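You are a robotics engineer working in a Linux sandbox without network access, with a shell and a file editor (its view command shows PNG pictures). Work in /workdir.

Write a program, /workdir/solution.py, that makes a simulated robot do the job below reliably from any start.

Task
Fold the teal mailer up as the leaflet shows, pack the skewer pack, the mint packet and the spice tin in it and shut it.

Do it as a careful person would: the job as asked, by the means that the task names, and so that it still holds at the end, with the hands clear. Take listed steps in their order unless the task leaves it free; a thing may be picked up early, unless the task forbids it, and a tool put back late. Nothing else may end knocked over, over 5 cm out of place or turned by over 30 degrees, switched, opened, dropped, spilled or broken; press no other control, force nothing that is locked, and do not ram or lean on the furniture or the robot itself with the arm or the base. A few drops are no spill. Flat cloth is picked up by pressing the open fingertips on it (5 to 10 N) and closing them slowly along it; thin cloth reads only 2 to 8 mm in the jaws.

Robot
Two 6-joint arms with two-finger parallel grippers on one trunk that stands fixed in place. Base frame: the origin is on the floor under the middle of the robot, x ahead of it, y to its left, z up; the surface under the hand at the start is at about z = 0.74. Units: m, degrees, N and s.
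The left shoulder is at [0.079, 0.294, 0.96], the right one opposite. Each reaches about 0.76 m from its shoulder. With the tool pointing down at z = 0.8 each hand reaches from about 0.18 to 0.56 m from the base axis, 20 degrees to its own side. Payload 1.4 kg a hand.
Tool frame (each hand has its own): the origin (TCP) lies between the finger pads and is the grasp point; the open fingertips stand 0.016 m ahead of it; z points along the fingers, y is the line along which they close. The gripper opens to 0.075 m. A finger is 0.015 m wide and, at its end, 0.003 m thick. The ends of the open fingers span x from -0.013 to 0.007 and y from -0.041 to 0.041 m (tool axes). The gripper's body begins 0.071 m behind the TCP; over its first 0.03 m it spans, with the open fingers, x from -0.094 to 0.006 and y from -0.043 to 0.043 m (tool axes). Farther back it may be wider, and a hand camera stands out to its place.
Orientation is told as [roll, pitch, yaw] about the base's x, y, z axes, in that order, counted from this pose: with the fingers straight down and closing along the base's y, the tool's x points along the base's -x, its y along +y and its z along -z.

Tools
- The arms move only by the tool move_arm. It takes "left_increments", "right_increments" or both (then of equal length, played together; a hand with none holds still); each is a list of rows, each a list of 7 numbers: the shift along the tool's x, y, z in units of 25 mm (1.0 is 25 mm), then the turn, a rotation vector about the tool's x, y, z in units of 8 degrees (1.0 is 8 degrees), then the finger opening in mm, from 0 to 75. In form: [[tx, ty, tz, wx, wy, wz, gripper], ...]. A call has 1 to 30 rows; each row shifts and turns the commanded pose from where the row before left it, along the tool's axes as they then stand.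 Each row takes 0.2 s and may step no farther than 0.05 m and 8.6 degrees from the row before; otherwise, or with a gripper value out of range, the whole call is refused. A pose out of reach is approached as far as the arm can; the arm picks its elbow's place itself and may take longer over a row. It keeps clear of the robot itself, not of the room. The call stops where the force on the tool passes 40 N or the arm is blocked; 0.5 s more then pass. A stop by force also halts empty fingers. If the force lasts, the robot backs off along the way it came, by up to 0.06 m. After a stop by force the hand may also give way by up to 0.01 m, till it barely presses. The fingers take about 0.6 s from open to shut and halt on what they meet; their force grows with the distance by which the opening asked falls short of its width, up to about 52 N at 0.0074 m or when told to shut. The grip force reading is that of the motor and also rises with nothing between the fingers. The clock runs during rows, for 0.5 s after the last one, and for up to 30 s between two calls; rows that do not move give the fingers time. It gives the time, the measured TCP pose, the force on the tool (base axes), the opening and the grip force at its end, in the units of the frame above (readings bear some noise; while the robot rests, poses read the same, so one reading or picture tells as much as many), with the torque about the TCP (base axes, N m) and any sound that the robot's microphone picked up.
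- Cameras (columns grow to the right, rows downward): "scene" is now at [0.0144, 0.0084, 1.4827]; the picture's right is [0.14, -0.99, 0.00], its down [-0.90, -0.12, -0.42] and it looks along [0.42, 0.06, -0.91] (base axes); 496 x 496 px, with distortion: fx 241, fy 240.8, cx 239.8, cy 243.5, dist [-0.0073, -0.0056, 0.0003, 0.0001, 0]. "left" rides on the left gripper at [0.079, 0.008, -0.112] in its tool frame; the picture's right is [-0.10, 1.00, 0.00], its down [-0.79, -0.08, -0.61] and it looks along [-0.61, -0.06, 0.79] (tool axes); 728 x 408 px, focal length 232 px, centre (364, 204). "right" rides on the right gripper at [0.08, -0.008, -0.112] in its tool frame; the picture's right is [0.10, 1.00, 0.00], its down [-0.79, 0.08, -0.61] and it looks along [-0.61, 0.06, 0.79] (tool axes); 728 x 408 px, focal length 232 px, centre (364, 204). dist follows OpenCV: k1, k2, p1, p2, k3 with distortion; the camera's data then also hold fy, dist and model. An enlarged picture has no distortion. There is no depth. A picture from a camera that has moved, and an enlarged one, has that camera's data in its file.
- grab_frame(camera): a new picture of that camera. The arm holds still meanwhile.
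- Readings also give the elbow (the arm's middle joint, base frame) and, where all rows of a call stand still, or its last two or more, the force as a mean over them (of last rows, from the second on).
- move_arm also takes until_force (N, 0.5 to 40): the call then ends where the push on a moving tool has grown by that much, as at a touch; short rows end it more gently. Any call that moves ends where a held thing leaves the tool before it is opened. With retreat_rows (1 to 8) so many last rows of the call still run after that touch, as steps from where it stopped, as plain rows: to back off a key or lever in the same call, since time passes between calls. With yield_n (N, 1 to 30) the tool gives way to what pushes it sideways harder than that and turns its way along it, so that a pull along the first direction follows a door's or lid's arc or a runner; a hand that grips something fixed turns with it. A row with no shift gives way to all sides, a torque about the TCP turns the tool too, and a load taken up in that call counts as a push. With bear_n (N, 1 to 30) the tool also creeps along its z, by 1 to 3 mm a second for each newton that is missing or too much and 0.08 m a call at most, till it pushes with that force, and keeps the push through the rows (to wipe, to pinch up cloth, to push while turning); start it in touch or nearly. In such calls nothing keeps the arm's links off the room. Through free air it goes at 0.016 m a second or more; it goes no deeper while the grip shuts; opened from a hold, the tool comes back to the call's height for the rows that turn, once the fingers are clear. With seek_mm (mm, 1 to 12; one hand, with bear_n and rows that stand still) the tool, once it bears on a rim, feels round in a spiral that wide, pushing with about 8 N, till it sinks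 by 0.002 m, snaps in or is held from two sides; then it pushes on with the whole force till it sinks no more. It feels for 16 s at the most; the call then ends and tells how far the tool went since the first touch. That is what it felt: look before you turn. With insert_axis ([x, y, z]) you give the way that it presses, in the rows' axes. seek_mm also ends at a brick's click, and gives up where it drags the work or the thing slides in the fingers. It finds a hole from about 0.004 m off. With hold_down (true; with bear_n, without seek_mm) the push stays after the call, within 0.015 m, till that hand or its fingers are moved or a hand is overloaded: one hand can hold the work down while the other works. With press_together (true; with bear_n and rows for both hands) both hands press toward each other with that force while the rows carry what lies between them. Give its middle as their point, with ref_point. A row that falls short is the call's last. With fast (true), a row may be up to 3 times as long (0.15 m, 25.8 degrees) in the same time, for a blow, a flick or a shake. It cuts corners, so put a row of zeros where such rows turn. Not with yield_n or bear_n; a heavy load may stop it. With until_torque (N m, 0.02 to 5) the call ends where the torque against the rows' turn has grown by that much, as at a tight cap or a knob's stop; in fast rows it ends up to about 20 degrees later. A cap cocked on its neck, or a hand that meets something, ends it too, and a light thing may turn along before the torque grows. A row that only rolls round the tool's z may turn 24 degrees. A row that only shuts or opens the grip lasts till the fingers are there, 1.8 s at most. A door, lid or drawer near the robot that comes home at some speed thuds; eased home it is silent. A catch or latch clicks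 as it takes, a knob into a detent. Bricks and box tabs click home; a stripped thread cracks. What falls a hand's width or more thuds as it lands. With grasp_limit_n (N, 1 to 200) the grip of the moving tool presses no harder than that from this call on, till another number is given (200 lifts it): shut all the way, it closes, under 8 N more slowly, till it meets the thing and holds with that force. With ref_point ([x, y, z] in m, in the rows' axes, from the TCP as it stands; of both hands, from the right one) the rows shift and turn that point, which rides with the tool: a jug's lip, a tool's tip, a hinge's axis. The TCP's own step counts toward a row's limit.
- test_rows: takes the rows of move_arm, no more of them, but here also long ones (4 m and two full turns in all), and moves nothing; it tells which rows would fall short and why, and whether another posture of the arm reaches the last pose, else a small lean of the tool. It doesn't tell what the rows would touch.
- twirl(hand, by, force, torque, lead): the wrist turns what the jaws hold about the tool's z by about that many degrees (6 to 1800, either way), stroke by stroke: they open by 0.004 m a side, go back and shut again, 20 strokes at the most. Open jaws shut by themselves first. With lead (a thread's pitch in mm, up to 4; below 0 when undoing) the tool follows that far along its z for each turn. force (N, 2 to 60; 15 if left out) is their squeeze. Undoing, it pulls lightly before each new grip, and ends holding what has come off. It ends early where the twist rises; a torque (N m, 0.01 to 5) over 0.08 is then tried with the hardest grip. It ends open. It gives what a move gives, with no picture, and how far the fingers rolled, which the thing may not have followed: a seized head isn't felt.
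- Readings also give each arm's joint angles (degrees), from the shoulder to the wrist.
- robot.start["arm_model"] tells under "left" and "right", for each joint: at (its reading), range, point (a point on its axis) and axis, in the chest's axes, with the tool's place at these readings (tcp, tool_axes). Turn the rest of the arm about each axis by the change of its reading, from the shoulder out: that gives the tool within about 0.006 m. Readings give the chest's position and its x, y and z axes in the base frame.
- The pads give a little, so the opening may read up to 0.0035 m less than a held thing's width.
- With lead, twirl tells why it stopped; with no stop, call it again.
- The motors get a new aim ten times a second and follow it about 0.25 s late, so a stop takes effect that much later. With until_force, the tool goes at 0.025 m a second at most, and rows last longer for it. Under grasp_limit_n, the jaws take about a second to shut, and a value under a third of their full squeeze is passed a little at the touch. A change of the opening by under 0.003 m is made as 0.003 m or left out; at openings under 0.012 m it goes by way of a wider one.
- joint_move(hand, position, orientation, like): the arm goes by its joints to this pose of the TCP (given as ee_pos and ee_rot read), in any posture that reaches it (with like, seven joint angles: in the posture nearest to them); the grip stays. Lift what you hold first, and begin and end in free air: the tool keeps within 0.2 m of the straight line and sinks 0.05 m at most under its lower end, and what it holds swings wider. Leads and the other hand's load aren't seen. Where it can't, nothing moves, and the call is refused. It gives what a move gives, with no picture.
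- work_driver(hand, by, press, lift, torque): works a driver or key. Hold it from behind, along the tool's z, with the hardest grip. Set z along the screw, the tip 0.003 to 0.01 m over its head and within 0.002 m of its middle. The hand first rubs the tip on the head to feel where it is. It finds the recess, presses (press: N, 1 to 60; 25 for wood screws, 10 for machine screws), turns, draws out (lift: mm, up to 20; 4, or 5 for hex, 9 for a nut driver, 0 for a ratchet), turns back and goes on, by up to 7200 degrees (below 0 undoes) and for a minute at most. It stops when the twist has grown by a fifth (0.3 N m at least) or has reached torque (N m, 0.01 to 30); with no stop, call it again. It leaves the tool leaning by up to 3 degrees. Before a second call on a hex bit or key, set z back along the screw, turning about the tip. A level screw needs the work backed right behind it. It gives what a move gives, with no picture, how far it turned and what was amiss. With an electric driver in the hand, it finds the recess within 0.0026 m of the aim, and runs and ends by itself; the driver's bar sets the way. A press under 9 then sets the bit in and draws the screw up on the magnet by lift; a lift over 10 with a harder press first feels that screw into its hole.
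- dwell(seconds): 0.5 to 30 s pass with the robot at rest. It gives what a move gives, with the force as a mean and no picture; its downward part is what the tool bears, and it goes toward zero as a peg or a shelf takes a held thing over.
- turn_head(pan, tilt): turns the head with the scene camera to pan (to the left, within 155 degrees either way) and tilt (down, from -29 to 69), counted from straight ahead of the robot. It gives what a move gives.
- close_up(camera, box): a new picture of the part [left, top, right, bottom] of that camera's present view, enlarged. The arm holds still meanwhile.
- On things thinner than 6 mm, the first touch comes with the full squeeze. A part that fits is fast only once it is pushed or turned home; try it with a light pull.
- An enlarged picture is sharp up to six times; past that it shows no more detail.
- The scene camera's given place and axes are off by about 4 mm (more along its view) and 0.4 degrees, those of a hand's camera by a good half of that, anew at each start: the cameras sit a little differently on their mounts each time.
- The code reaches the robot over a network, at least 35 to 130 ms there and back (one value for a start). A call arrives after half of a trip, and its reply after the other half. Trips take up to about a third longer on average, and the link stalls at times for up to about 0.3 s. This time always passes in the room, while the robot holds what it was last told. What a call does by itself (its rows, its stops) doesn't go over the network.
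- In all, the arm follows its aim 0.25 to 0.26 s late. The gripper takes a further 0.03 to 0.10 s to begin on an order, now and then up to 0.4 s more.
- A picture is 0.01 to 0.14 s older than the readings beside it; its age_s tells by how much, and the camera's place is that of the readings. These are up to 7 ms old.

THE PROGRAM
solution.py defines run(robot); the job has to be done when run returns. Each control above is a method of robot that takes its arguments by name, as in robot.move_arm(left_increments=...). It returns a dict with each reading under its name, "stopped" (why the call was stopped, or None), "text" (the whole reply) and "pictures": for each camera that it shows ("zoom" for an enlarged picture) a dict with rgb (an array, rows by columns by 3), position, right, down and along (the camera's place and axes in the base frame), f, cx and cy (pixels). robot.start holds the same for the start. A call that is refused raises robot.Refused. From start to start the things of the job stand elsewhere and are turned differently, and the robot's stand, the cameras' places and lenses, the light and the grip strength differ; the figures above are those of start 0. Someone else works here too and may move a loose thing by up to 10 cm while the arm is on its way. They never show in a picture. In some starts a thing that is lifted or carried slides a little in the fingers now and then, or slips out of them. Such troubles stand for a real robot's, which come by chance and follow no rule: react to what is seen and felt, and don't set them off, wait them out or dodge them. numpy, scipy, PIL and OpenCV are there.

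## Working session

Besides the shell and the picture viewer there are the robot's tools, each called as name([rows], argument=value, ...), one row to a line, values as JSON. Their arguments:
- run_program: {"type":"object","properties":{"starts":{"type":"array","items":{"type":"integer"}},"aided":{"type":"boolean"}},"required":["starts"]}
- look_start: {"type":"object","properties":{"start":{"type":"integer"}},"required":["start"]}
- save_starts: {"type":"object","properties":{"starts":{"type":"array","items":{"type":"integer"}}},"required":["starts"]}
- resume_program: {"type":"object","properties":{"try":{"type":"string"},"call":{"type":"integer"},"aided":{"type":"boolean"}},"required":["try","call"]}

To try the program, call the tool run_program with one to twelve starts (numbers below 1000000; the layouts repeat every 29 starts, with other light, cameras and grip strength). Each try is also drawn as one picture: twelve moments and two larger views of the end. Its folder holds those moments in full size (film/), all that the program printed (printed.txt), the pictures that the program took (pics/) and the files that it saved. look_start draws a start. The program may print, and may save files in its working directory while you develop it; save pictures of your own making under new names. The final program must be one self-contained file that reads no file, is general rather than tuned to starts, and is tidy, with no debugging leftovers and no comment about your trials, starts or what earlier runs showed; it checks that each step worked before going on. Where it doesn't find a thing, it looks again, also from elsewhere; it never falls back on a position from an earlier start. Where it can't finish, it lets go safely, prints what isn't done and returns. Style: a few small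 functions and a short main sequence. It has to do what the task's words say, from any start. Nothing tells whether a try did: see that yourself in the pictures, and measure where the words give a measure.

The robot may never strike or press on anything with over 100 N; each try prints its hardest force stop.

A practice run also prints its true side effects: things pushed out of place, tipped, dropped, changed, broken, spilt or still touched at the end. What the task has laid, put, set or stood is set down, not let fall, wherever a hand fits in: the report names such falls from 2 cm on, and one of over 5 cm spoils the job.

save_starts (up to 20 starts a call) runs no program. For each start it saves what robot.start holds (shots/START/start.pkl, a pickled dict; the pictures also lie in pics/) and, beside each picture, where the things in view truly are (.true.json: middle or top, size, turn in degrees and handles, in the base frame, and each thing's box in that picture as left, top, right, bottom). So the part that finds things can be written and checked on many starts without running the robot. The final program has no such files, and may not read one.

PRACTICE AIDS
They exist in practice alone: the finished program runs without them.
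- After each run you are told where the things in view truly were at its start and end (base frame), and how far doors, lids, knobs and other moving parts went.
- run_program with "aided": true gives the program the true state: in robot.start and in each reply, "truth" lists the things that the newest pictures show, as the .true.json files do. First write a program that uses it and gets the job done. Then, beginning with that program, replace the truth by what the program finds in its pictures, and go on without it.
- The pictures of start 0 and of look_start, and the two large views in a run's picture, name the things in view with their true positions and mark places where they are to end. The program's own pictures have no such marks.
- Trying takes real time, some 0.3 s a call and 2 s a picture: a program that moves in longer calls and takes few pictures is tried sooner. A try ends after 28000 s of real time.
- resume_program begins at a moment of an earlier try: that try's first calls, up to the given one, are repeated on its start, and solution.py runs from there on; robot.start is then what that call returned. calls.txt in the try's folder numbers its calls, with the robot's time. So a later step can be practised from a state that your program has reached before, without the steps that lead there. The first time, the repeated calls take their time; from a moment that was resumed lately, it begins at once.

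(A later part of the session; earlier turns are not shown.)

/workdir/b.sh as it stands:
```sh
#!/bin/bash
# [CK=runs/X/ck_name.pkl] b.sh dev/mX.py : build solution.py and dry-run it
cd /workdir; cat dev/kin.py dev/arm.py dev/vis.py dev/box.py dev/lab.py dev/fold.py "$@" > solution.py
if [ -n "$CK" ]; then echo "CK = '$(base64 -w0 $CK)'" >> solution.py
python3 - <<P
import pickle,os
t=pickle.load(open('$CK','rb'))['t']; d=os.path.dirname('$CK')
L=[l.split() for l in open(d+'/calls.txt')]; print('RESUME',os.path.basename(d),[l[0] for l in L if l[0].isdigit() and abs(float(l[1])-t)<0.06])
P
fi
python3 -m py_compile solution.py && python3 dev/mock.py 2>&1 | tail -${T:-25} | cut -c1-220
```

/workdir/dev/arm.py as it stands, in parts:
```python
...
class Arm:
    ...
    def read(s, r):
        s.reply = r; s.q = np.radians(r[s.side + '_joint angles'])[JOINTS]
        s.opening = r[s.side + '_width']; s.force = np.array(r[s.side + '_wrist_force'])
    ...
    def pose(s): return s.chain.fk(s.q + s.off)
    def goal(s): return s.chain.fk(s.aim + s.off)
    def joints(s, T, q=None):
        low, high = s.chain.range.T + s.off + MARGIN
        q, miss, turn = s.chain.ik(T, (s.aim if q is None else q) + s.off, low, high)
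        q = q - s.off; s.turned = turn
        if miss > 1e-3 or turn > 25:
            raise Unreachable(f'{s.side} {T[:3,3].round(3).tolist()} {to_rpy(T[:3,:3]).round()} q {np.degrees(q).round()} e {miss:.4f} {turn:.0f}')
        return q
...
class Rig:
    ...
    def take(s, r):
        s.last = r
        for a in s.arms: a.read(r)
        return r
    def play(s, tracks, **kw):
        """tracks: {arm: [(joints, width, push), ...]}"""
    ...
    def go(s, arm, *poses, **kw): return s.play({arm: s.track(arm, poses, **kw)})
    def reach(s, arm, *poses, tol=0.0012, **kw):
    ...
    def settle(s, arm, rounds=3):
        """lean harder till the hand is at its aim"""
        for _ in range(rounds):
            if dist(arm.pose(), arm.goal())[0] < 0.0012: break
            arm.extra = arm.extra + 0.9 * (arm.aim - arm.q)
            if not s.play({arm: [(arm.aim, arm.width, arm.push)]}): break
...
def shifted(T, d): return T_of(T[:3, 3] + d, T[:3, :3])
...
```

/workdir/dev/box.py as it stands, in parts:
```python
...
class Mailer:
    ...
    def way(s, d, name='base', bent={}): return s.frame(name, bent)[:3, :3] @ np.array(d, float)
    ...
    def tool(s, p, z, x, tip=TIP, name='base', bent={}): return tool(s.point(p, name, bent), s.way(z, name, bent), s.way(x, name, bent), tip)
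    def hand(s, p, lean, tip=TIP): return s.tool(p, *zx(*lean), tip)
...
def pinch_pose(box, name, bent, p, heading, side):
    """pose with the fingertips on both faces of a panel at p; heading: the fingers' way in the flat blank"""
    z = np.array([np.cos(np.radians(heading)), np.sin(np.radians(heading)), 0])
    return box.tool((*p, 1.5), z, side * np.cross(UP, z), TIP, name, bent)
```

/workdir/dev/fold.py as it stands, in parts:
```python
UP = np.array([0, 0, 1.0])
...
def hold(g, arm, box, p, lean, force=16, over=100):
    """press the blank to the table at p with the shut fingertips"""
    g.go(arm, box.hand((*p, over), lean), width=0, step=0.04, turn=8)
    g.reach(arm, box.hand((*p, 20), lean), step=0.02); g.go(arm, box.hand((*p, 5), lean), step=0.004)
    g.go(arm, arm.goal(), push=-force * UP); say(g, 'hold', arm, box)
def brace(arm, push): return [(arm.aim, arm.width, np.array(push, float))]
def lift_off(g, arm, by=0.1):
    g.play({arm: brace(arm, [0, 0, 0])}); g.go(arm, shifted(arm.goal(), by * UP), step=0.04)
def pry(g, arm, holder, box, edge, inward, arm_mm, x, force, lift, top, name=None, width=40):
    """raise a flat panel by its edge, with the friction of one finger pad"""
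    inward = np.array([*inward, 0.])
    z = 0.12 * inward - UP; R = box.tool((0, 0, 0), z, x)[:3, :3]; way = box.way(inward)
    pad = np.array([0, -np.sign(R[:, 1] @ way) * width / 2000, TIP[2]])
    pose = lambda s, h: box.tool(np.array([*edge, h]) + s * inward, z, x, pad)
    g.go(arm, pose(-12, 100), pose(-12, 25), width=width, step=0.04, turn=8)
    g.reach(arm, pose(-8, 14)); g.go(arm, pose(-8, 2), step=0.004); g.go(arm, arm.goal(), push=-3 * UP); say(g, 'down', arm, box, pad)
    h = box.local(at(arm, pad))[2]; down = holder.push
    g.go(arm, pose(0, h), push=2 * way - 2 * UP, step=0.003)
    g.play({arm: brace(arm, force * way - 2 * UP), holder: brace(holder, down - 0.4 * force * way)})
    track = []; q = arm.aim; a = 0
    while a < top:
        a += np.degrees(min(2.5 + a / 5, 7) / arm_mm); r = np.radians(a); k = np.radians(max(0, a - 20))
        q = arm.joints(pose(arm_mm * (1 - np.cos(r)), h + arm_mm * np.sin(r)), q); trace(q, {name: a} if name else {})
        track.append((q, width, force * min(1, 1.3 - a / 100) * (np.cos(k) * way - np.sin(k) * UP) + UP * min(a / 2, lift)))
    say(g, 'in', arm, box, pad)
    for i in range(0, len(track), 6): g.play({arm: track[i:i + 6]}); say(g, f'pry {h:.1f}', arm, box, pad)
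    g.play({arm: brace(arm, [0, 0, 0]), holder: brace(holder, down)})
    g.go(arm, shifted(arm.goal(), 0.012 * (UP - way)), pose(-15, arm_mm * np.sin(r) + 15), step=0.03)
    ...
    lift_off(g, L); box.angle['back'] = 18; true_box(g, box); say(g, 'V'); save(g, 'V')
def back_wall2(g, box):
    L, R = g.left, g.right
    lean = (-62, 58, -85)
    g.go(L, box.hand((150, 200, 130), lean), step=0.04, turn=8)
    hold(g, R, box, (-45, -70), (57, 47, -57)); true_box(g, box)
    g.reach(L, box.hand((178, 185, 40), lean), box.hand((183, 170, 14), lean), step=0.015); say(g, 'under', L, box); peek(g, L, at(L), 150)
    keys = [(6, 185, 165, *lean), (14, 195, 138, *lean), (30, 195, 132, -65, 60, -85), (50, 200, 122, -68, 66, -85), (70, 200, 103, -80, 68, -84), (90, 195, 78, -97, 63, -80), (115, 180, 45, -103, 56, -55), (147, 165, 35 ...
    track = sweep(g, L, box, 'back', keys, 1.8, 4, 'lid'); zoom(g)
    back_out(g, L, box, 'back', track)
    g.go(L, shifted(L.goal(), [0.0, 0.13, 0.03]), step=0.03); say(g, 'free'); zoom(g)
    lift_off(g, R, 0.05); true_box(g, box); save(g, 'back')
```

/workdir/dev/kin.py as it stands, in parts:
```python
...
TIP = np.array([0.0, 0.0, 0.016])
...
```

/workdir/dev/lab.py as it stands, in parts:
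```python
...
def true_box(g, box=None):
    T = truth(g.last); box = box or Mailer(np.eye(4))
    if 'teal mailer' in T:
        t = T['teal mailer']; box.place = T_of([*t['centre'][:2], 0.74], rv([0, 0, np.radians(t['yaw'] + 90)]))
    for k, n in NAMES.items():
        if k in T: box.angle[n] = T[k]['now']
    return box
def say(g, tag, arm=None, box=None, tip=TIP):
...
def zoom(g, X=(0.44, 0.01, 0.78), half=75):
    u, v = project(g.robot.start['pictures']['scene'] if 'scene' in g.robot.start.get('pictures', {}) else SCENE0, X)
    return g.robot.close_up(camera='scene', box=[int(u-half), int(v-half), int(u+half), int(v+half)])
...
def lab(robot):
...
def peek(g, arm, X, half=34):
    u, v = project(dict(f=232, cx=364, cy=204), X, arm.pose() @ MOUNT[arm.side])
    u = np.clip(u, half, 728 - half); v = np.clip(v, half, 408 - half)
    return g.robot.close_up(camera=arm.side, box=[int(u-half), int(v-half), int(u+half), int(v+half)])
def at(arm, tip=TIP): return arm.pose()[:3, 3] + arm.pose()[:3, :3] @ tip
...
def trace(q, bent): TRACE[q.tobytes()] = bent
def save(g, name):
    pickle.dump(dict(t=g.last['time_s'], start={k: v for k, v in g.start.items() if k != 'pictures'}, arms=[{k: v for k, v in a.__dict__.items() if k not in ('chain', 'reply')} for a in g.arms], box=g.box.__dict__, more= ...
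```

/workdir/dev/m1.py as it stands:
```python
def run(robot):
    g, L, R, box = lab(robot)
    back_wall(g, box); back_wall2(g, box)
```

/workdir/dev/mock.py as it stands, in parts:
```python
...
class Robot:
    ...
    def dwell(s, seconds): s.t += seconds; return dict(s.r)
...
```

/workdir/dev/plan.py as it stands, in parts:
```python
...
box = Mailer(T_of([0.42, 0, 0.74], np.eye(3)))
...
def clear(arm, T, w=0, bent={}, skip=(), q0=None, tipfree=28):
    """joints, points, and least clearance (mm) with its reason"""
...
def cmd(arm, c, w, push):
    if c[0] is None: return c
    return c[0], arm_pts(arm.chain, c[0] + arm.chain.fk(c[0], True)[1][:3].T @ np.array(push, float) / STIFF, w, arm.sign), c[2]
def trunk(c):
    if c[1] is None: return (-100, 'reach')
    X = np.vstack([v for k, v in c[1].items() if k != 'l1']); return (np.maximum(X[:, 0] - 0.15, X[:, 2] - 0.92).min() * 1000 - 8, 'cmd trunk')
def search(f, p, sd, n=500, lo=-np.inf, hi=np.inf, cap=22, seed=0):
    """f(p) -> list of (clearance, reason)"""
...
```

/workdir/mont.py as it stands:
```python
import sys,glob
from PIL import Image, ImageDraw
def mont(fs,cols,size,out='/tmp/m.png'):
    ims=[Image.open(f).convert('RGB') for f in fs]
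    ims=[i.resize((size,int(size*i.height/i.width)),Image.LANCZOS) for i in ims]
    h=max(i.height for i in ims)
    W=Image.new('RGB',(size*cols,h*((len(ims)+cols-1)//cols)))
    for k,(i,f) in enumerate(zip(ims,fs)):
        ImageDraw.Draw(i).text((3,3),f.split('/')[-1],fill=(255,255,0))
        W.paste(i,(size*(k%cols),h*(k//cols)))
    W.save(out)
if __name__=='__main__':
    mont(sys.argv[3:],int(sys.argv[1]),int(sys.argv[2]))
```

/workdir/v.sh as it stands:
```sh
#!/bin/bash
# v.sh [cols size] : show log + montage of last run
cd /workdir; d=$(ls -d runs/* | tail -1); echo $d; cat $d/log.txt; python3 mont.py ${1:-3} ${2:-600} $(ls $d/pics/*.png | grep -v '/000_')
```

```bash
cd /workdir; cat > /tmp/p1.py <<'E'
exec(open('/workdir/dev/plan.py').read())
box.place[0,3]=0.44
W=('wing',1)
for keys in ([(10,0),(35,3),(60,3),(90,3),(120,3),(146,3)],[(90,0),(120,-30),(146,-55)]):
  q=np.radians([0,70,60,0,36,32]); p=np.array([-72,30.])
  for b,l in keys:
    def f(p):
        bent={'back':b,'lid':l,W:p[1]}
        c=clear(L,pinch_pose(box,W,bent,(200,122),p[0],-1),0,bent,skip=[W],q0=q); f.q=c[0]
        return [c[2],(np.degrees(c[0][4])-8,'J5') if c[0] is not None else (-100,''),(95-np.degrees(abs(c[0][3])),'J4') if c[0] is not None else (-100,'')]
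    if b>10: p=p+[-10,-8]
    print(b,l,end=' '); p=search(f,p,[10,8],100,lo=[-150,-30],hi=[-50,45]); f(p); q=f.q; print(np.degrees(q))
E
time python3 /tmp/p1.py
```

```text
10 0 [-72.0, 30.0] [(27, 'table body'), (28, 'J5'), (88, 'J4')]
[ 2.1 74.3 56.5  6.5 36.  30.8]
35 3 [-82.0, 27.0] [(22, 'J5'), (30, 'leaned'), (81, 'J4')]
[  1.8  59.3  79.8 -13.9  30.   17.5]
60 3 [-92.0, 28.0] [(22, 'J5'), (30, 'leaned'), (70, 'J4')]
[  2.8  43.7 101.9 -25.2  30.1  -0.1]
90 3 [-107.0, 21.0] [(22, 'J5'), (30, 'leaned'), (69, 'J4')]
[  4.5  28.3 122.1 -25.6  30.1 -31.6]
120 3 [-117.0, 13.0] [(29, 'J5'), (30, 'leaned'), (44, 'J4')]
[  8.3  23.1 147.1 -50.9  36.5 -55.5]
146 3 [-123.0, -4.0] [(22, 'J4'), (23, 'trunk l2'), (36, 'J5')]
[ 12.9  34.8 158.8 -72.6  43.8 -86.4]
90 0 [-95.0, 26.0] [(22, 'J5'), (30, 'leaned'), (32, 'J4')]
[  3.6  36.1 129.9 -63.1  30.2  -9. ]
120 -30 [-106.0, 21.0] [(22, 'J5'), (30, 'leaned'), (67, 'J4')]
[  4.8  25.1 129.  -27.7  30.1 -30.2]
146 -55 [-116.0, 13.0] [(24, 'J5'), (30, 'leaned'), (93, 'J4')]
[  6.5  24.7 121.6   1.5  32.3 -51.7]
real	0m4.107s
user	0m4.061s
sys	0m0.095s
```

```bash
cd /workdir; python3 - <<'E'
s=open('dev/fold.py').read()
i=s.index("def back_wall2")
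s=s[:i]+'''def follow(g, arm, keys, pose, step, width, chunk=8):
    """move through the key rows, read between them by pose(row) -> (pose, push, bent)"""
    track = []; q = arm.aim; keys = np.array(keys, float)
    for a, b in zip(keys, keys[1:]):
        n = int(np.abs(b - a).max() / step) + 1
        for i in range(1, n + 1):
            T, push, bent = pose(*(a + (b - a) * i / n)); q = arm.joints(T, q); trace(q, bent); track.append((q, width, push))
    for i in range(0, len(track), chunk): g.play({arm: track[i:i + chunk]}); say(g, 'go', arm, g.box)
    g.box.angle.update(bent)
def back_wall2(g, box, end=(146, 3, -4, -123)):
    L, R = g.left, g.right; W = ('wing', 1)
    def slot(back, lid, wing, heading, v=122):
        bent = {'back': back, 'lid': lid, W: wing}
        return pinch_pose(box, W, bent, (200, v), heading, -1), (1.6 - np.clip(lid, -12, 0) / 3) * box.way(UP, 'back', bent), bent
    T = slot(10, 0, 30, -72)[0]; z, x = T[:3, 2], T[:3, 0]; low = np.array([0, -0.02 * np.sign(T[2, 1]), TIP[2]])
    g.go(L, box.tool((180, 200, 130), z, x), step=0.04, turn=8, width=40)
    hold(g, R, box, (-45, -60), (57, 47, -57)); true_box(g, box)
    g.reach(L, box.tool((187, 172, 30), z, x, low), box.tool((189, 165, 9), z, x, low), step=0.012); say(g, 'before', L, box, low)
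    g.go(L, box.tool((200, 128, 9), z, x, low), step=0.008); say(g, 'under', L, box, low); peek(g, L, at(L), 100)
    g.go(L, slot(14, 2, 30, -73)[0], width=6, step=0.005); g.go(L, L.goal()); say(g, 'slot', L, box); peek(g, L, at(L), 100); save(g, 'slot')
    up = [(14, 2, 30, -73), (35, 3, 27, -82), (60, 3, 28, -92), (90, 3, 21, -107), (120, 3, 13, -117), end]
    follow(g, L, up, slot, 4, 6); g.settle(L); say(g, 'settled', L, box); zoom(g)
    g.take(g.robot.dwell(seconds=9)); say(g, 'held', L, box)
    follow(g, L, [end, (120, 0, 10, -115), (86, 0, 15, -103)], lambda *k: (slot(*k)[0], 0 * UP, slot(*k)[2]), 6, 6)
    g.go(L, L.goal(), width=40); T = L.goal(); g.go(L, shifted(T, -0.06 * T[:3, 2]), step=0.02); say(g, 'free'); zoom(g)
    lift_off(g, R, 0.05); true_box(g, box); save(g, 'back')
'''
s=s.replace("""    g.play({arm: brace(arm, [0, 0, 0]), holder: brace(holder, down)})""","""    g.take(g.robot.dwell(seconds=2))
    g.play({arm: brace(arm, [0, 0, 0]), holder: brace(holder, down)})""")
open('dev/fold.py','w').write(s)
open('dev/m1.py','w').write('''def run(robot):
    g, L, R, box = lab(robot)
    back_wall2(g, box)
''')
E
CK=runs/032_start0/ck_V.pkl ./b.sh dev/m1.py
```

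```text
RESUME 032_start0 ['26']
back_wall2:354<run:361 hit tuck 0 right body [146, 3, -4]
back_wall2:354<run:361 hit rW 0 right body [142, 3, -2]
back_wall2:354<run:361 hit lid 0 right finger [146, 3, -4]
back_wall2:356<run:361 hit lid 0 right body [141, 2, -1]
back_wall2:356<run:361 hit tuck 0 right body [141, 2, -1]
back_wall2:356<run:361 hit rW 0 right body [141, 2, -1]
mock ok 49 s
```

resume_program(try="032_start0", call=26, aided=true)

```text
start 0: the program ran to its end; ended at 90 s after 35 calls; force stops 0; side effects: none; picture: runs/033_start0/film.png
truly, at the start (base frame, m): teal mailer middle [0.424, 0.016, 0.741], turned -90.0 degrees; skewer pack middle [0.3, -0.295, 0.748], turned -112.0 degrees; teal mailer inside top [0.428, 0.016, 0.743], turned -90.0 degrees; mint packet middle [0.284, 0.262, 0.748], turned -157.0 degrees; spice tin middle [0.228, 0.411, 0.748], turned -64.0 degrees; teal mailer left front ear middle [0.329, 0.144, 0.741], turned to -0.0 degrees (shut 90.0, open 0.0); teal mailer front wall middle [0.327, 0.017, 0.741], turned to 0.0 degrees (shut 90.0, open 0.0); teal mailer right front ear middle [0.327, -0.111, 0.741], turned to -0.0 degrees (shut 90.0, open 0.0); teal mailer left wall top middle [0.425, 0.194, 0.741], turned to 0.0 degrees (shut 90.0, open 0.0); teal mailer left inner wall middle [0.425, 0.232, 0.741], turned to 0.0 degrees (shut 90.0, open 0.0); teal mailer left outer wall middle [0.425, 0.155, 0.741], turned to 0.0 degrees (shut 90.0, open 0.0); teal mailer right outer wall middle [0.423, -0.123, 0.741], turned to 0.0 degrees (shut 90.0, open 0.0); teal mailer right wall top middle [0.423, -0.162, 0.741], turned to 0.0 degrees (shut 90.0, open 0.0); teal mailer left back ear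 middle [0.52, 0.143, 0.741], turned to 0.0 degrees (shut 90.0, open 0.0); teal mailer right inner wall middle [0.422, -0.2, 0.741], turned to 0.0 degrees (shut 90.0, open 0.0); teal mailer right back ear middle [0.519, -0.112, 0.741], turned to 0.0 degrees (shut 90.0, open 0.0)
truly, at the end (base frame, m): teal mailer middle [0.399, -0.028, 0.741], turned -80.0 degrees; skewer pack middle [0.3, -0.295, 0.748], turned -112.0 degrees; teal mailer inside top [0.403, -0.027, 0.743], turned -80.0 degrees; mint packet middle [0.284, 0.262, 0.748], turned -157.0 degrees; spice tin middle [0.228, 0.411, 0.748], turned -64.0 degrees; teal mailer back wall middle [0.485, -0.012, 0.766], turned to 43.6 degrees (shut 90.0, open 0.0); teal mailer front wall middle [0.304, -0.045, 0.742], turned to 1.1 degrees (shut 90.0, open 0.0); teal mailer left lid wing middle [0.507, 0.111, 0.848], turned to 15.3 degrees (shut 90.0, open 0.0); teal mailer right outer wall middle [0.424, -0.164, 0.742], turned to 0.4 degrees (shut 90.0, open 0.0); teal mailer lid middle [0.534, -0.004, 0.845], turned to 22.9 degrees (shut 90.0, open 0.0); teal mailer right back ear middle [0.507, -0.138, 0.765], turned to -0.8 degrees (shut 90.0, open 0.0); teal mailer right front ear middle [0.328, -0.17, 0.743], turned to 1.3 degrees (shut 90.0, open 0.0); teal mailer left back ear middle [0.462, 0.113, 0.765], turned to 0.1 degrees (shut 90.0, open 0.0); teal mailer left outer wall middle [0.375, 0.109, 0.742], turned to 0.1 degrees (shut 90.0, open 0.0); teal mailer right wall top middle [0.431, -0.203, 0.742], turned to 0.1 degrees (shut 90.0, open 0.0); teal mailer right lid wing middle [0.555, -0.12, 0.846], turned to 0.1 degrees (shut 90.0, open 0.0)
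truly, parts that move: teal mailer left front ear turns from 90 (shut) to 0 (open) degrees: -0 at the start, -0 to 0.7 on the way, 0.7 at the end; teal mailer front wall turns from 90 (shut) to 0 (open) degrees: 0 at the start, 0 to 7.2 on the way, 1.1 at the end; teal mailer right front ear turns from 90 (shut) to 0 (open) degrees: -0 at the start, -0 to 2.2 on the way, 1.3 at the end; teal mailer left wall top turns from 90 (shut) to 0 (open) degrees: 0 at the start, 0 to 0 on the way, -0 at the end; teal mailer left inner wall turns from 90 (shut) to 0 (open) degrees: 0 at the start, 0 to 0 on the way, -0 at the end; teal mailer left outer wall turns from 90 (shut) to 0 (open) degrees: 0 at the start, -0.6 to 1.1 on the way, 0.1 at the end; teal mailer right outer wall turns from 90 (shut) to 0 (open) degrees: 0 at the start, 0 to 2.3 on the way, 0.4 at the end; teal mailer right wall top turns from 90 (shut) to 0 (open) degrees: 0 at the start, 0 to 0.1 on the way, 0.1 at the end
```

```bash
cd /workdir; ./v.sh 2 600
```

```text
runs/033_start0
[48] hold: [0.427, 0.013, 0.741] -89.0 t0 front=1 back=10 | tip [-45.  -60.    4.8] err [-0.   0.  -0.2] F [-3.9 -0.6 19.6] w 0.0 
[54] before: [0.427, 0.013, 0.741] -89.0 t0 front=1 back=10 lid=-1 | tip [190.9 163.4  11.5] err [ 1.9 -1.6  2.5] F [-0.5  0.9  5. ] w 39.8 
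[55] under: [0.427, 0.013, 0.741] -89.0 t0 front=1 back=10 lid=-1 | tip [201.7 134.2  11.4] err [1.7 6.2 2.4] F [-11.6   1.3   5.6] w 40.0 
[58] slot: [0.427, 0.013, 0.741] -89.0 t0 back=11 lW=21 | tip [191.9 121.   45.2] err [ 0.9  3.1 -6.8] F [11.9  0.7 -5.2] w 6.6 
STOP stopped in row 7 (left hand): the held thing left the tool; the comman []
[60] go: [0.427, 0.013, 0.742] -89.0 t0 back=31 lid=3 lW=22 | tip [161.1 123.6  88.5] err [0. 0. 0.] F [ 1.1  0.1 -1.8] w 5.9 
[63] go: [0.417, 0.012, 0.749] -86.0 t4 front=3 back=48 lid=7 lW=32 rFE=2 rO=2 | tip [ 90.5 123.9 130.9] err [ 0.5  4.8 -6.4] F [ 8.7  1.1 -4.3] w 6.6 
[65] go: [0.396, -0.005, 0.746] -81.0 t2 front=1 back=68 lid=14 lW=28 rFE=1 rBE=-2 rO=2 | tip [ 11.9 119.7 127. ] err [-10.   -0.8  -7.2] F [ 6.4  1.9 -2.5] w 7.7 
[68] go: [0.393, -0.01, 0.741] -80.0 t0 front=1 back=87 lid=32 lW=24 rFE=1 rBE=-2 | tip [-38.5 118.2 104.6] err [-4.1 -3.6  3.4] F [0.4 2.3 7.6] w 7.7 
[70] go: [0.394, -0.01, 0.742] -80.0 t0 front=1 back=87 lid=43 lW=32 rFE=1 rBE=-2 | tip [-48.9 116.6  94. ] err [ 5.2 -5.3 16.2] F [2.9 1.4 8.9] w 9.7 
[72] settled: [0.395, -0.01, 0.743] -79.0 t1 front=1 back=86 lid=45 lO=1 lW=33 rFE=1 rBE=-2 | tip [-48.9 118.7  90.3] err [ 5.2 -3.2 12.6] F [-0.1 -1.  11.4] w 9.9 
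[82] held: [0.396, -0.01, 0.743] -79.0 t1 front=1 back=86 lid=45 lO=1 lW=33 rFE=1 rBE=-1 | tip [-48.6 119.2  89.8] err [ 5.5 -2.7 12.1] F [-0.3 -1.5 10.8] w 9.9 
STOP stopped in row 6 (left hand): the held thing left the tool; the comman []
[84] go: [0.392, -0.016, 0.743] -76.0 t1 front=1 back=70 lid=32 lW=20 rFE=1 rBE=-1 | tip [-19.4 124.  110.8] err [0. 0. 0.] F [ 0.1  0.3 -0.5] w 5.7 
[86] go: [0.4, -0.027, 0.742] -80.0 t0 front=1 back=49 lid=23 lFE=1 lW=16 rFE=1 rBE=-1 | tip [ 61.6 123.6 133.2] err [-1.7  2.6 -7. ] F [-6.3 -2.4  2.5] w 5.1 
[88] free: [0.399, -0.028, 0.741] -80.0 t0 front=1 back=44 lid=23 lFE=1 lW=15 rFE=1 rBE=-1 |  
```

View /tmp/m.png

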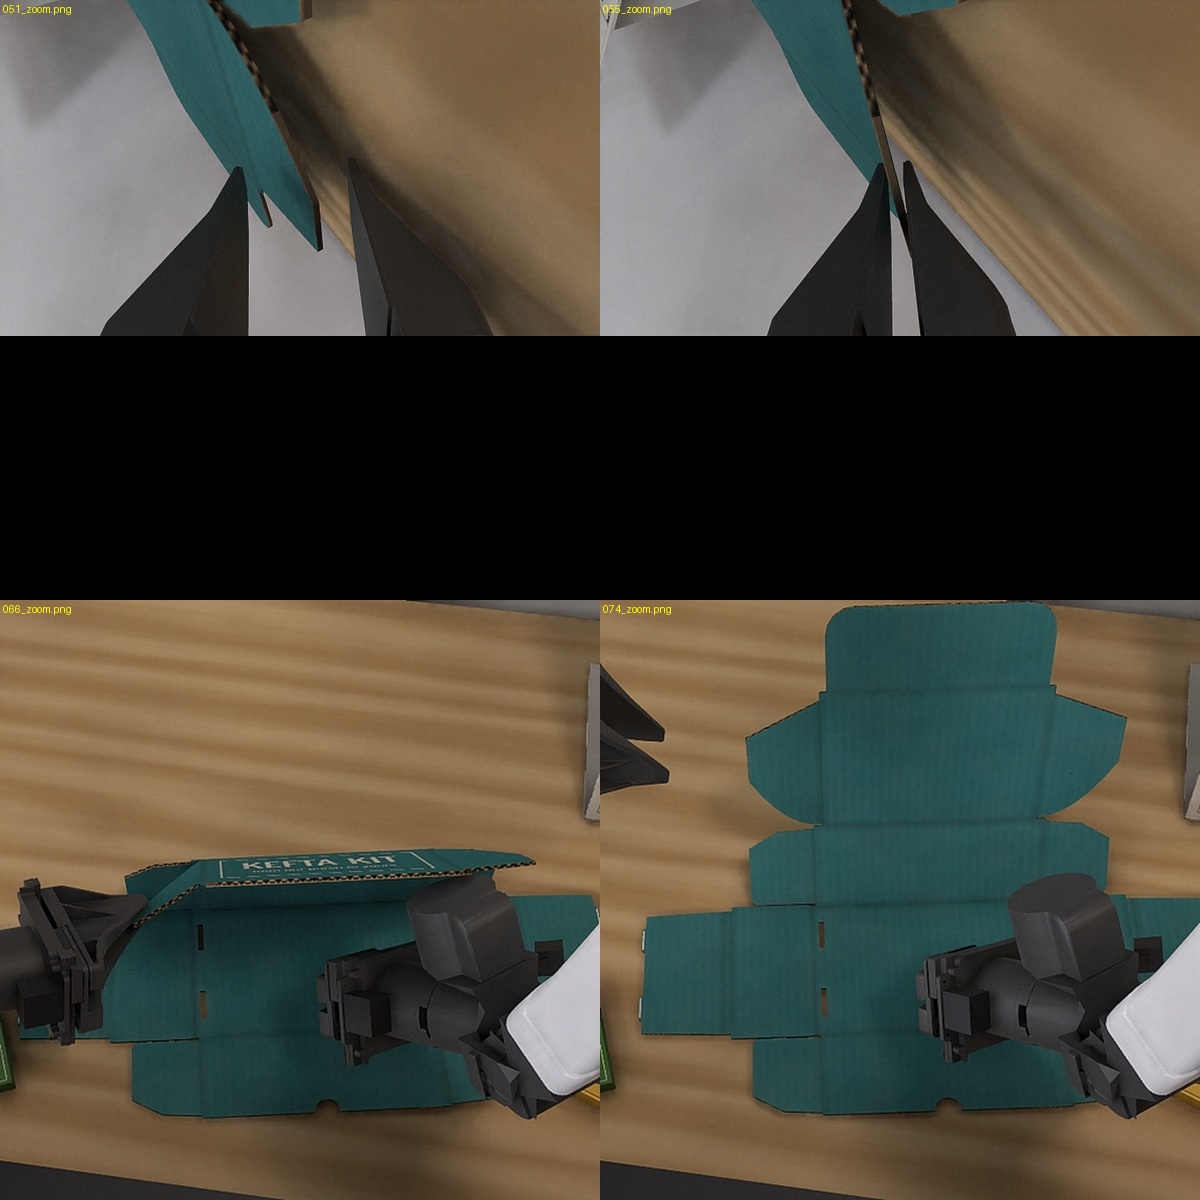

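```bash
cd /workdir
python3 - <<'E'
s=open('dev/fold.py').read()
s=s.replace("width=6, step=0.005); g.go(L, L.goal());","width=10, step=0.005); g.play({L: [(L.aim, 0, L.push)] * 5}, grasp_limit_n=10);")
s=s.replace("slot, 4, 6)","slot, 4, 0)").replace("[2]), 6, 6)","[2]), 6, 0)").replace("; peek(g, L, at(L), 100)","")
open('dev/fold.py','w').write(s)
E
CK=runs/032_start0/ck_V.pkl ./b.sh dev/m1.py | tail -1
```

```text
mock ok 50 s
```

resume_program(try="032_start0", call=26, aided=true)

```text
start 0: the program ran to its end; ended at 91 s after 33 calls; force stops 0; side effects: none; picture: runs/034_start0/film.png
truly, at the start (base frame, m): teal mailer middle [0.424, 0.016, 0.741], turned -90.0 degrees; skewer pack middle [0.3, -0.295, 0.748], turned -112.0 degrees; teal mailer inside top [0.428, 0.016, 0.743], turned -90.0 degrees; mint packet middle [0.284, 0.262, 0.748], turned -157.0 degrees; spice tin middle [0.228, 0.411, 0.748], turned -64.0 degrees; teal mailer left front ear middle [0.329, 0.144, 0.741], turned to -0.0 degrees (shut 90.0, open 0.0); teal mailer front wall middle [0.327, 0.017, 0.741], turned to 0.0 degrees (shut 90.0, open 0.0); teal mailer right front ear middle [0.327, -0.111, 0.741], turned to -0.0 degrees (shut 90.0, open 0.0); teal mailer left wall top middle [0.425, 0.194, 0.741], turned to 0.0 degrees (shut 90.0, open 0.0); teal mailer left inner wall middle [0.425, 0.232, 0.741], turned to 0.0 degrees (shut 90.0, open 0.0); teal mailer left outer wall middle [0.425, 0.155, 0.741], turned to 0.0 degrees (shut 90.0, open 0.0); teal mailer right outer wall middle [0.423, -0.123, 0.741], turned to 0.0 degrees (shut 90.0, open 0.0); teal mailer right wall top middle [0.423, -0.162, 0.741], turned to 0.0 degrees (shut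 90.0, open 0.0); teal mailer left back ear middle [0.52, 0.143, 0.741], turned to 0.0 degrees (shut 90.0, open 0.0); teal mailer right inner wall middle [0.422, -0.2, 0.741], turned to 0.0 degrees (shut 90.0, open 0.0); teal mailer right back ear middle [0.519, -0.112, 0.741], turned to 0.0 degrees (shut 90.0, open 0.0)
truly, at the end (base frame, m): teal mailer middle [0.426, 0.015, 0.741], turned -87.0 degrees; skewer pack middle [0.3, -0.295, 0.748], turned -112.0 degrees; teal mailer inside top [0.43, 0.016, 0.743], turned -87.0 degrees; mint packet middle [0.284, 0.262, 0.748], turned -157.0 degrees; spice tin middle [0.228, 0.411, 0.748], turned -64.0 degrees; teal mailer left lid wing middle [0.526, 0.135, 0.866], turned to 29.1 degrees (shut 90.0, open 0.0); teal mailer right outer wall middle [0.433, -0.123, 0.742], turned to 0.4 degrees (shut 90.0, open 0.0); teal mailer right front ear middle [0.337, -0.116, 0.742], turned to 0.4 degrees (shut 90.0, open 0.0); teal mailer front wall middle [0.33, 0.011, 0.742], turned to 0.6 degrees (shut 90.0, open 0.0); teal mailer right back ear middle [0.508, -0.109, 0.772], turned to 0.0 degrees (shut 90.0, open 0.0); teal mailer back wall middle [0.503, 0.019, 0.774], turned to 64.7 degrees (shut 90.0, open 0.0); teal mailer right wall top middle [0.434, -0.162, 0.742], turned to -0.0 degrees (shut 90.0, open 0.0); teal mailer left back ear middle [0.497, 0.146, 0.772], turned to 0.1 degrees (shut 90.0, open 0.0); teal mailer left wall top middle [0.419, 0.193, 0.742], turned to -0.0 degrees (shut 90.0, open 0.0); teal mailer left inner wall middle [0.417, 0.231, 0.742], turned to -0.0 degrees (shut 90.0, open 0.0); teal mailer left outer wall middle [0.42, 0.154, 0.742], turned to 0.0 degrees (shut 90.0, open 0.0)
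truly, parts that move: teal mailer left front ear turns from 90 (shut) to 0 (open) degrees: -0 at the start, -0 to -0 on the way, 0 at the end; teal mailer front wall turns from 90 (shut) to 0 (open) degrees: 0 at the start, 0 to 0.7 on the way, 0.6 at the end; teal mailer right front ear turns from 90 (shut) to 0 (open) degrees: -0 at the start, -0 to 0.4 on the way, 0.4 at the end; teal mailer left wall top turns from 90 (shut) to 0 (open) degrees: 0 at the start, 0 to 0 on the way, -0 at the end; teal mailer left inner wall turns from 90 (shut) to 0 (open) degrees: 0 at the start, 0 to 0 on the way, -0 at the end; teal mailer left outer wall turns from 90 (shut) to 0 (open) degrees: 0 at the start, 0 to 1 on the way, 0 at the end; teal mailer right outer wall turns from 90 (shut) to 0 (open) degrees: 0 at the start, 0 to 0.8 on the way, 0.4 at the end; teal mailer right wall top turns from 90 (shut) to 0 (open) degrees: 0 at the start, 0 to 0 on the way, -0 at the end
```

```bash
cd /workdir; ./v.sh 2 600
```

```text
runs/034_start0
[48] hold: [0.427, 0.013, 0.741] -89.0 t0 front=1 back=10 | tip [-45.1 -60.4   4.9] err [-0.1 -0.4 -0.1] F [-4.7 -1.  21.1] w 0.0 
[53] before: [0.427, 0.013, 0.741] -89.0 t0 front=1 back=10 lid=-1 | tip [191.5 165.8  10.9] err [2.5 0.8 1.9] F [-3.5  0.5  5.3] w 39.8 
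[55] under: [0.427, 0.013, 0.741] -89.0 t0 front=1 back=10 lid=-1 | tip [203.9 134.3  10.9] err [3.9 6.3 1.9] F [-11.1   2.3   7. ] w 39.8 
[59] slot: [0.428, 0.013, 0.741] -89.0 t0 back=9 lid=3 lW=28 | tip [193.  119.5  51.3] err [ 2.   1.6 -0.6] F [ 8.9  1.  -4.3] w 3.5 
[61] go: [0.428, 0.013, 0.741] -90.0 t0 back=36 lid=4 lW=28 | tip [151.9 120.5  99.6] err [ 0.1  1.9 -7.3] F [10.8  2.  -5.7] w 3.3 
[63] go: [0.428, 0.013, 0.742] -90.0 t0 back=64 lid=6 lW=30 | tip [ 88.2 123.5 124.3] err [ -1.8   4.5 -12.9] F [ 8.4  1.6 -6.2] w 3.1 
[66] go: [0.428, 0.014, 0.742] -89.0 t0 back=97 lid=4 lW=23 | tip [ 20.5 130.2 117.7] err [ -1.3   9.7 -16.6] F [ 8.3  3.8 -5.4] w 2.9 
[69] go: [0.426, 0.014, 0.741] -88.0 t0 back=118 lW=23 | tip [-27.7 135.   92.4] err [ 6.8 13.2 -8.8] F [4.5 4.2 5.9] w 6.8 
[70] go: [0.427, 0.015, 0.742] -88.0 t0 back=120 lid=9 lW=49 | tip [-44.1 126.5  81.5] err [10.   4.5  3.7] F [6.5 1.1 7.4] w 15.0 
[72] settled: [0.426, 0.015, 0.741] -88.0 t0 back=124 lid=1 lW=54 | tip [-50.5 124.7  79.5] err [3.7 2.8 1.8] F [ 3.4  2.3 -3.7] w 15.6 
[82] held: [0.426, 0.015, 0.741] -87.0 t0 back=125 lW=55 | tip [-51.5 124.3  79.2] err [2.6 2.4 1.4] F [ 3.2  1.5 -2.9] w 15.6 
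STOP stopped in row 3 (left hand): the held thing left the tool; the comman []
[84] go: [0.426, 0.015, 0.741] -87.0 t0 back=67 lW=31 | tip [-44.1 121.6  94.5] err [0. 0. 0.] F [ 0.4 -0.1 -0.3] w 0.0 
[87] go: [0.426, 0.015, 0.741] -87.0 t0 back=67 lid=1 lW=31 | tip [ 59.9 123.  132. ] err [-3.4  2.  -8.2] F [-7.4 -2.3  2. ] w 0.0 
[89] free: [0.426, 0.015, 0.741] -87.0 t0 back=65 lW=29 |  
```

View /tmp/m.png

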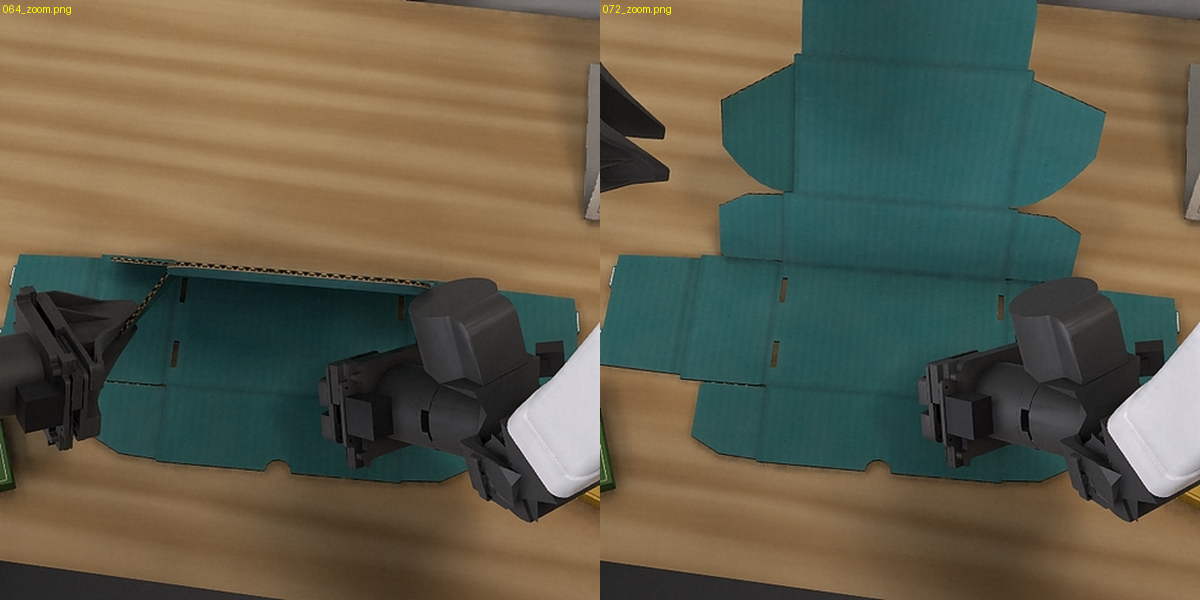

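View /workdir/runs/034_start0/film.png

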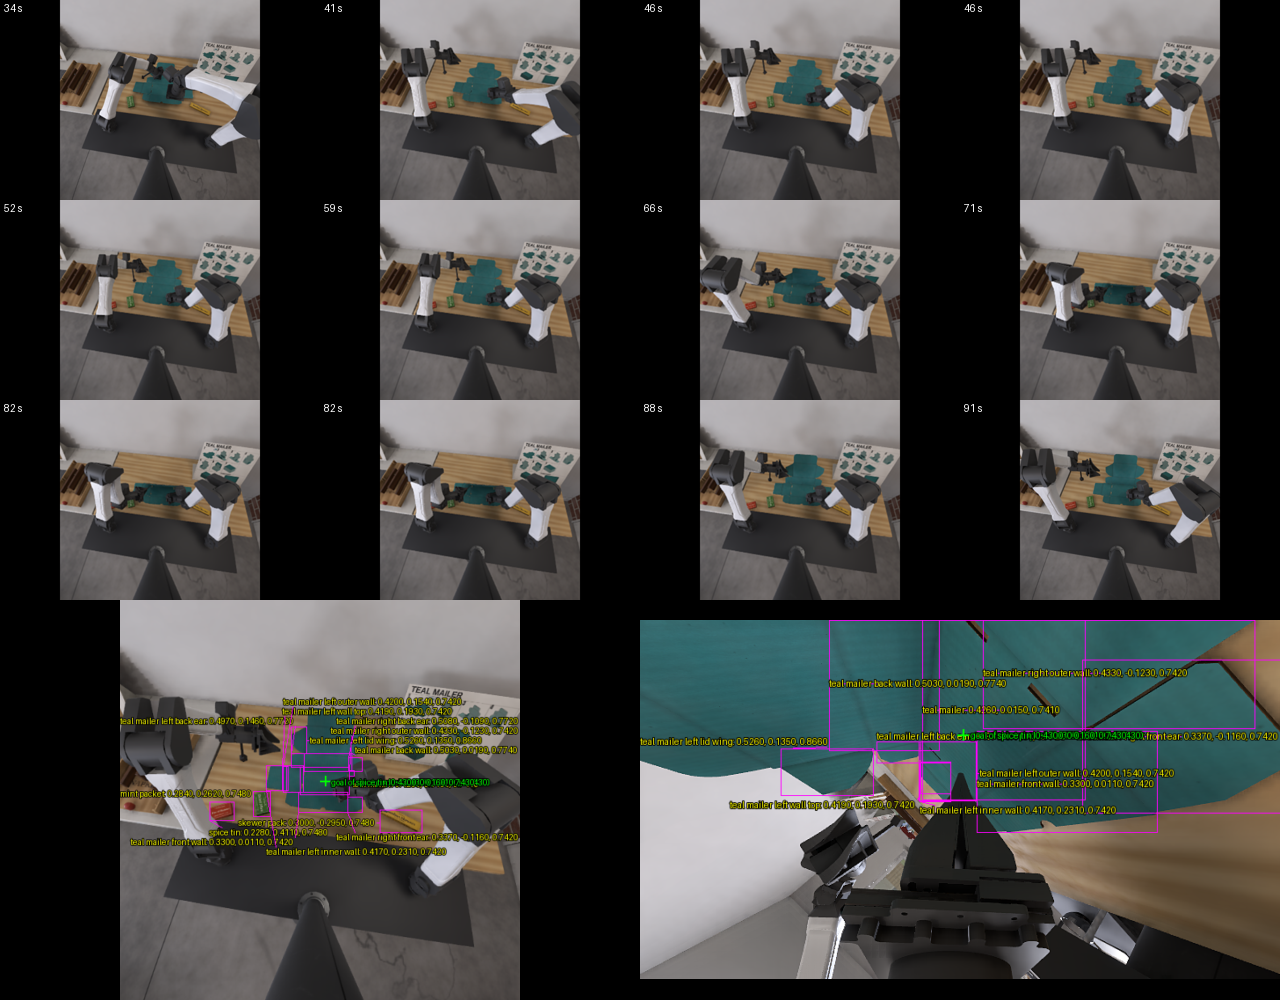

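```bash
cd /workdir
cat > /tmp/p1.py <<'E'
exec(open('/workdir/dev/plan.py').read())
W=('wing',1)
def f(p):
    out=[]
    for x in (0.42,0.445):
        box.place[0,3]=x
        for a in (130,147):
            h=clear(R, box.hand((p[0],p[1],5), p[2:]), 0, {'back':a,'lid':6}); out+=[h[2]]
        out+=[trunk(cmd(R,h,0,[0,0,-14]))]
    return out
for p in ([-115,-50,65,50,-30],[-115,-50,80,50,0],[-115,-50,80,50,60]): search(f,p,[10,20,12,8,25],250,lo=[-122,-85,0,0,-180],hi=[-70,60,130,56,180])
for x in (0.42,0.445):
  box.place[0,3]=x; q=np.radians([0,70,60,0,36,32])
  for b,w,hd in [(10,30,-72),(35,27,-82),(60,26,-92),(90,18,-105),(120,6,-115),(147,-10,-122)]:
    bent={'back':b,'lid':2,W:w}; c=clear(L,pinch_pose(box,W,bent,(188,120),hd,-1),0,bent,skip=[W],q0=q); q=c[0]; print(b,c[2],np.degrees(q))
E
time python3 /tmp/p1.py
```

```text
[-111.0, -59.0, 74.0, 49.0, -26.0] [(-4, 'tuck body'), (-4, 'tuck body'), (11, 'table cam'), (11, 'table cam'), (21, 'cmd trunk')]
[-122.0, -70.0, 77.0, 50.0, -33.0] [(-3, 'tuck body'), (-3, 'tuck body'), (11, 'cmd trunk'), (12, 'table cam'), (12, 'table cam')]
[-121.0, -81.0, 80.0, 56.0, 56.0] [(-3, 'rW body'), (-3, 'rW body'), (4, 'rW body'), (4, 'rW body'), (15, 'cmd trunk')]
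10 (np.float64(24.99218323644026), 'table body') [ 2.5 66.7 74.1 -5.8 36.3 31.1]
35 (np.float64(29.995123370646674), 'leaned') [  2.   56.2  88.7 -18.7  29.7  17.7]
60 (np.float64(29.993458954064423), 'leaned') [  2.8  42.8 106.8 -27.3  28.5  -0.9]
90 (np.float64(29.996334398456725), 'leaned') [  4.   29.6 124.5 -27.9  26.5 -32.9]
120 (np.float64(29.999831847857052), 'leaned') [  7.1  22.  143.5 -36.3  31.  -66.2]
147 (np.float64(27.153058153710163), 'trunk l2') [ 13.5  29.3 158.3 -59.8  43.7 -94.2]
10 (np.float64(24.992185927351308), 'table body') [ 2.4 71.9 62.8  0.5 36.3 31. ]
35 (np.float64(29.99983785554979), 'leaned') [  1.9  60.5  79.5 -13.7  29.7  17.6]
60 (np.float64(29.999856561843664), 'leaned') [  2.6  46.6  99.1 -23.3  28.3  -1.1]
90 (np.float64(29.99631245024771), 'leaned') [  3.7  33.3 117.8 -24.5  26.3 -33.2]
120 (np.float64(29.999858083128846), 'leaned') [  6.5  25.3 137.3 -32.8  30.6 -66.9]
147 (np.float64(29.986701000921638), 'leaned') [ 12.2  30.2 152.5 -54.   42.5 -95.3]
real	0m16.384s
user	0m16.468s
sys	0m0.056s
```

```bash
cd /workdir; python3 - <<'E'
s=open('dev/fold.py').read()
i=s.index("def back_wall2")
s=s[:i]+'''def back_wall2(g, box):
    L, R = g.left, g.right; W = ('wing', 1)
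    def slot(back, lid, wing, heading, ahead=0, up=0):
        bent = {'back': back, 'lid': lid, W: wing}
        return pinch_pose(box, W, bent, (192, 120), heading, -1), box.way([ahead, 0, up]), bent
    T = slot(10, 0, 30, -72)[0]; z, x = T[:3, 2], T[:3, 0]; low = np.array([0, -0.02 * np.sign(T[2, 1]), TIP[2]])
    g.go(L, box.tool((180, 200, 130), z, x), step=0.04, turn=8, width=40)
    hold(g, R, box, (-40, -20), (57, 47, -40)); true_box(g, box)
    g.reach(L, box.tool((180, 172, 30), z, x, low), box.tool((181, 165, 9), z, x, low), step=0.012); say(g, 'before', L, box, low)
    g.go(L, box.tool((192, 124, 9), z, x, low), step=0.008); say(g, 'under', L, box, low)
    g.go(L, slot(12, 2, 30, -73)[0], width=14, step=0.005); g.play({L: [(L.aim, 0, L.push)] * 5}, grasp_limit_n=30); say(g, 'slot', L, box); save(g, 'slot')
    end = (147, -55, 18, -106, -2.5, -5.5)
    up = [(12, 2, 30, -73, 0, 2), (35, 3, 27, -82, -1, 2), (60, 3, 26, -92, -1.5, 1.5), (90, 2, 18, -104, -2, 0), (110, -14, 18, -106, -4, -5), end]
    follow(g, L, up, slot, 4, 0); g.settle(L); say(g, 'settled', L, box); zoom(g)
    g.take(g.robot.dwell(seconds=9)); say(g, 'held', L, box)
    follow(g, L, [end, (120, -45, 18, -100, -1, -1), (86, -27, 20, -92, 0, 0)], slot, 6, 0)
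    g.go(L, L.goal(), width=40); T = L.goal(); g.go(L, shifted(T, -0.06 * T[:3, 2]), step=0.02); say(g, 'free'); zoom(g)
    lift_off(g, R, 0.05); true_box(g, box); save(g, 'back')
'''
open('dev/fold.py','w').write(s)
E
CK=runs/032_start0/ck_V.pkl ./b.sh dev/m1.py
```

```text
RESUME 032_start0 ['26']
mock ok 50 s
```

resume_program(try="032_start0", call=26, aided=true)

```text
start 0: the program ran to its end; ended at 89 s after 32 calls; force stops 0; side effects: none; picture: runs/035_start0/film.png
truly, at the start (base frame, m): teal mailer middle [0.424, 0.016, 0.741], turned -90.0 degrees; skewer pack middle [0.3, -0.295, 0.748], turned -112.0 degrees; teal mailer inside top [0.428, 0.016, 0.743], turned -90.0 degrees; mint packet middle [0.284, 0.262, 0.748], turned -157.0 degrees; spice tin middle [0.228, 0.411, 0.748], turned -64.0 degrees; teal mailer left front ear middle [0.329, 0.144, 0.741], turned to -0.0 degrees (shut 90.0, open 0.0); teal mailer front wall middle [0.327, 0.017, 0.741], turned to 0.0 degrees (shut 90.0, open 0.0); teal mailer right front ear middle [0.327, -0.111, 0.741], turned to -0.0 degrees (shut 90.0, open 0.0); teal mailer left wall top middle [0.425, 0.194, 0.741], turned to 0.0 degrees (shut 90.0, open 0.0); teal mailer left inner wall middle [0.425, 0.232, 0.741], turned to 0.0 degrees (shut 90.0, open 0.0); teal mailer left outer wall middle [0.425, 0.155, 0.741], turned to 0.0 degrees (shut 90.0, open 0.0); teal mailer right outer wall middle [0.423, -0.123, 0.741], turned to 0.0 degrees (shut 90.0, open 0.0); teal mailer right wall top middle [0.423, -0.162, 0.741], turned to 0.0 degrees (shut 90.0, open 0.0); teal mailer left back ear middle [0.52, 0.143, 0.741], turned to 0.0 degrees (shut 90.0, open 0.0);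 teal mailer right inner wall middle [0.422, -0.2, 0.741], turned to 0.0 degrees (shut 90.0, open 0.0); teal mailer right back ear middle [0.519, -0.112, 0.741], turned to 0.0 degrees (shut 90.0, open 0.0)
truly, at the end (base frame, m): teal mailer middle [0.428, 0.014, 0.741], turned -90.0 degrees; skewer pack middle [0.3, -0.295, 0.748], turned -112.0 degrees; teal mailer inside top [0.432, 0.014, 0.743], turned -90.0 degrees; mint packet middle [0.284, 0.262, 0.748], turned -157.0 degrees; spice tin middle [0.228, 0.411, 0.748], turned -64.0 degrees; teal mailer left lid wing middle [0.534, 0.132, 0.863], turned to 12.8 degrees (shut 90.0, open 0.0); teal mailer front wall middle [0.331, 0.013, 0.742], turned to 0.6 degrees (shut 90.0, open 0.0); teal mailer back wall middle [0.497, 0.014, 0.776], turned to 78.2 degrees (shut 90.0, open 0.0); teal mailer left back ear middle [0.5, 0.141, 0.774], turned to -8.5 degrees (shut 90.0, open 0.0); teal mailer right front ear middle [0.333, -0.114, 0.742], turned to 0.0 degrees (shut 90.0, open 0.0); teal mailer right outer wall middle [0.429, -0.125, 0.742], turned to 0.0 degrees (shut 90.0, open 0.0); teal mailer left wall top middle [0.427, 0.192, 0.742], turned to -0.0 degrees (shut 90.0, open 0.0); teal mailer left inner wall middle [0.427, 0.23, 0.742], turned to -0.0 degrees (shut 90.0, open 0.0); teal mailer lid middle [0.539, 0.014, 0.86], turned to -23.7 degrees (shut 90.0, open 0.0); teal mailer right back ear middle [0.501, -0.113, 0.774], turned to -8.5 degrees (shut 90.0, open 0.0); teal mailer left outer wall middle [0.427, 0.153, 0.742], turned to 0.0 degrees (shut 90.0, open 0.0)
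truly, parts that move: teal mailer left front ear turns from 90 (shut) to 0 (open) degrees: -0 at the start, -0 to -0 on the way, 0 at the end; teal mailer front wall turns from 90 (shut) to 0 (open) degrees: 0 at the start, 0 to 0.7 on the way, 0.6 at the end; teal mailer right front ear turns from 90 (shut) to 0 (open) degrees: -0 at the start, -0 to -0 on the way, 0 at the end; teal mailer left wall top turns from 90 (shut) to 0 (open) degrees: 0 at the start, 0 to 0 on the way, -0 at the end; teal mailer left inner wall turns from 90 (shut) to 0 (open) degrees: 0 at the start, 0 to 0 on the way, -0 at the end; teal mailer left outer wall turns from 90 (shut) to 0 (open) degrees: 0 at the start, 0 to 1 on the way, 0 at the end; teal mailer right outer wall turns from 90 (shut) to 0 (open) degrees: 0 at the start, 0 to 0.8 on the way, 0 at the end; teal mailer right wall top turns from 90 (shut) to 0 (open) degrees: 0 at the start, 0 to 0 on the way, -0 at the end
```

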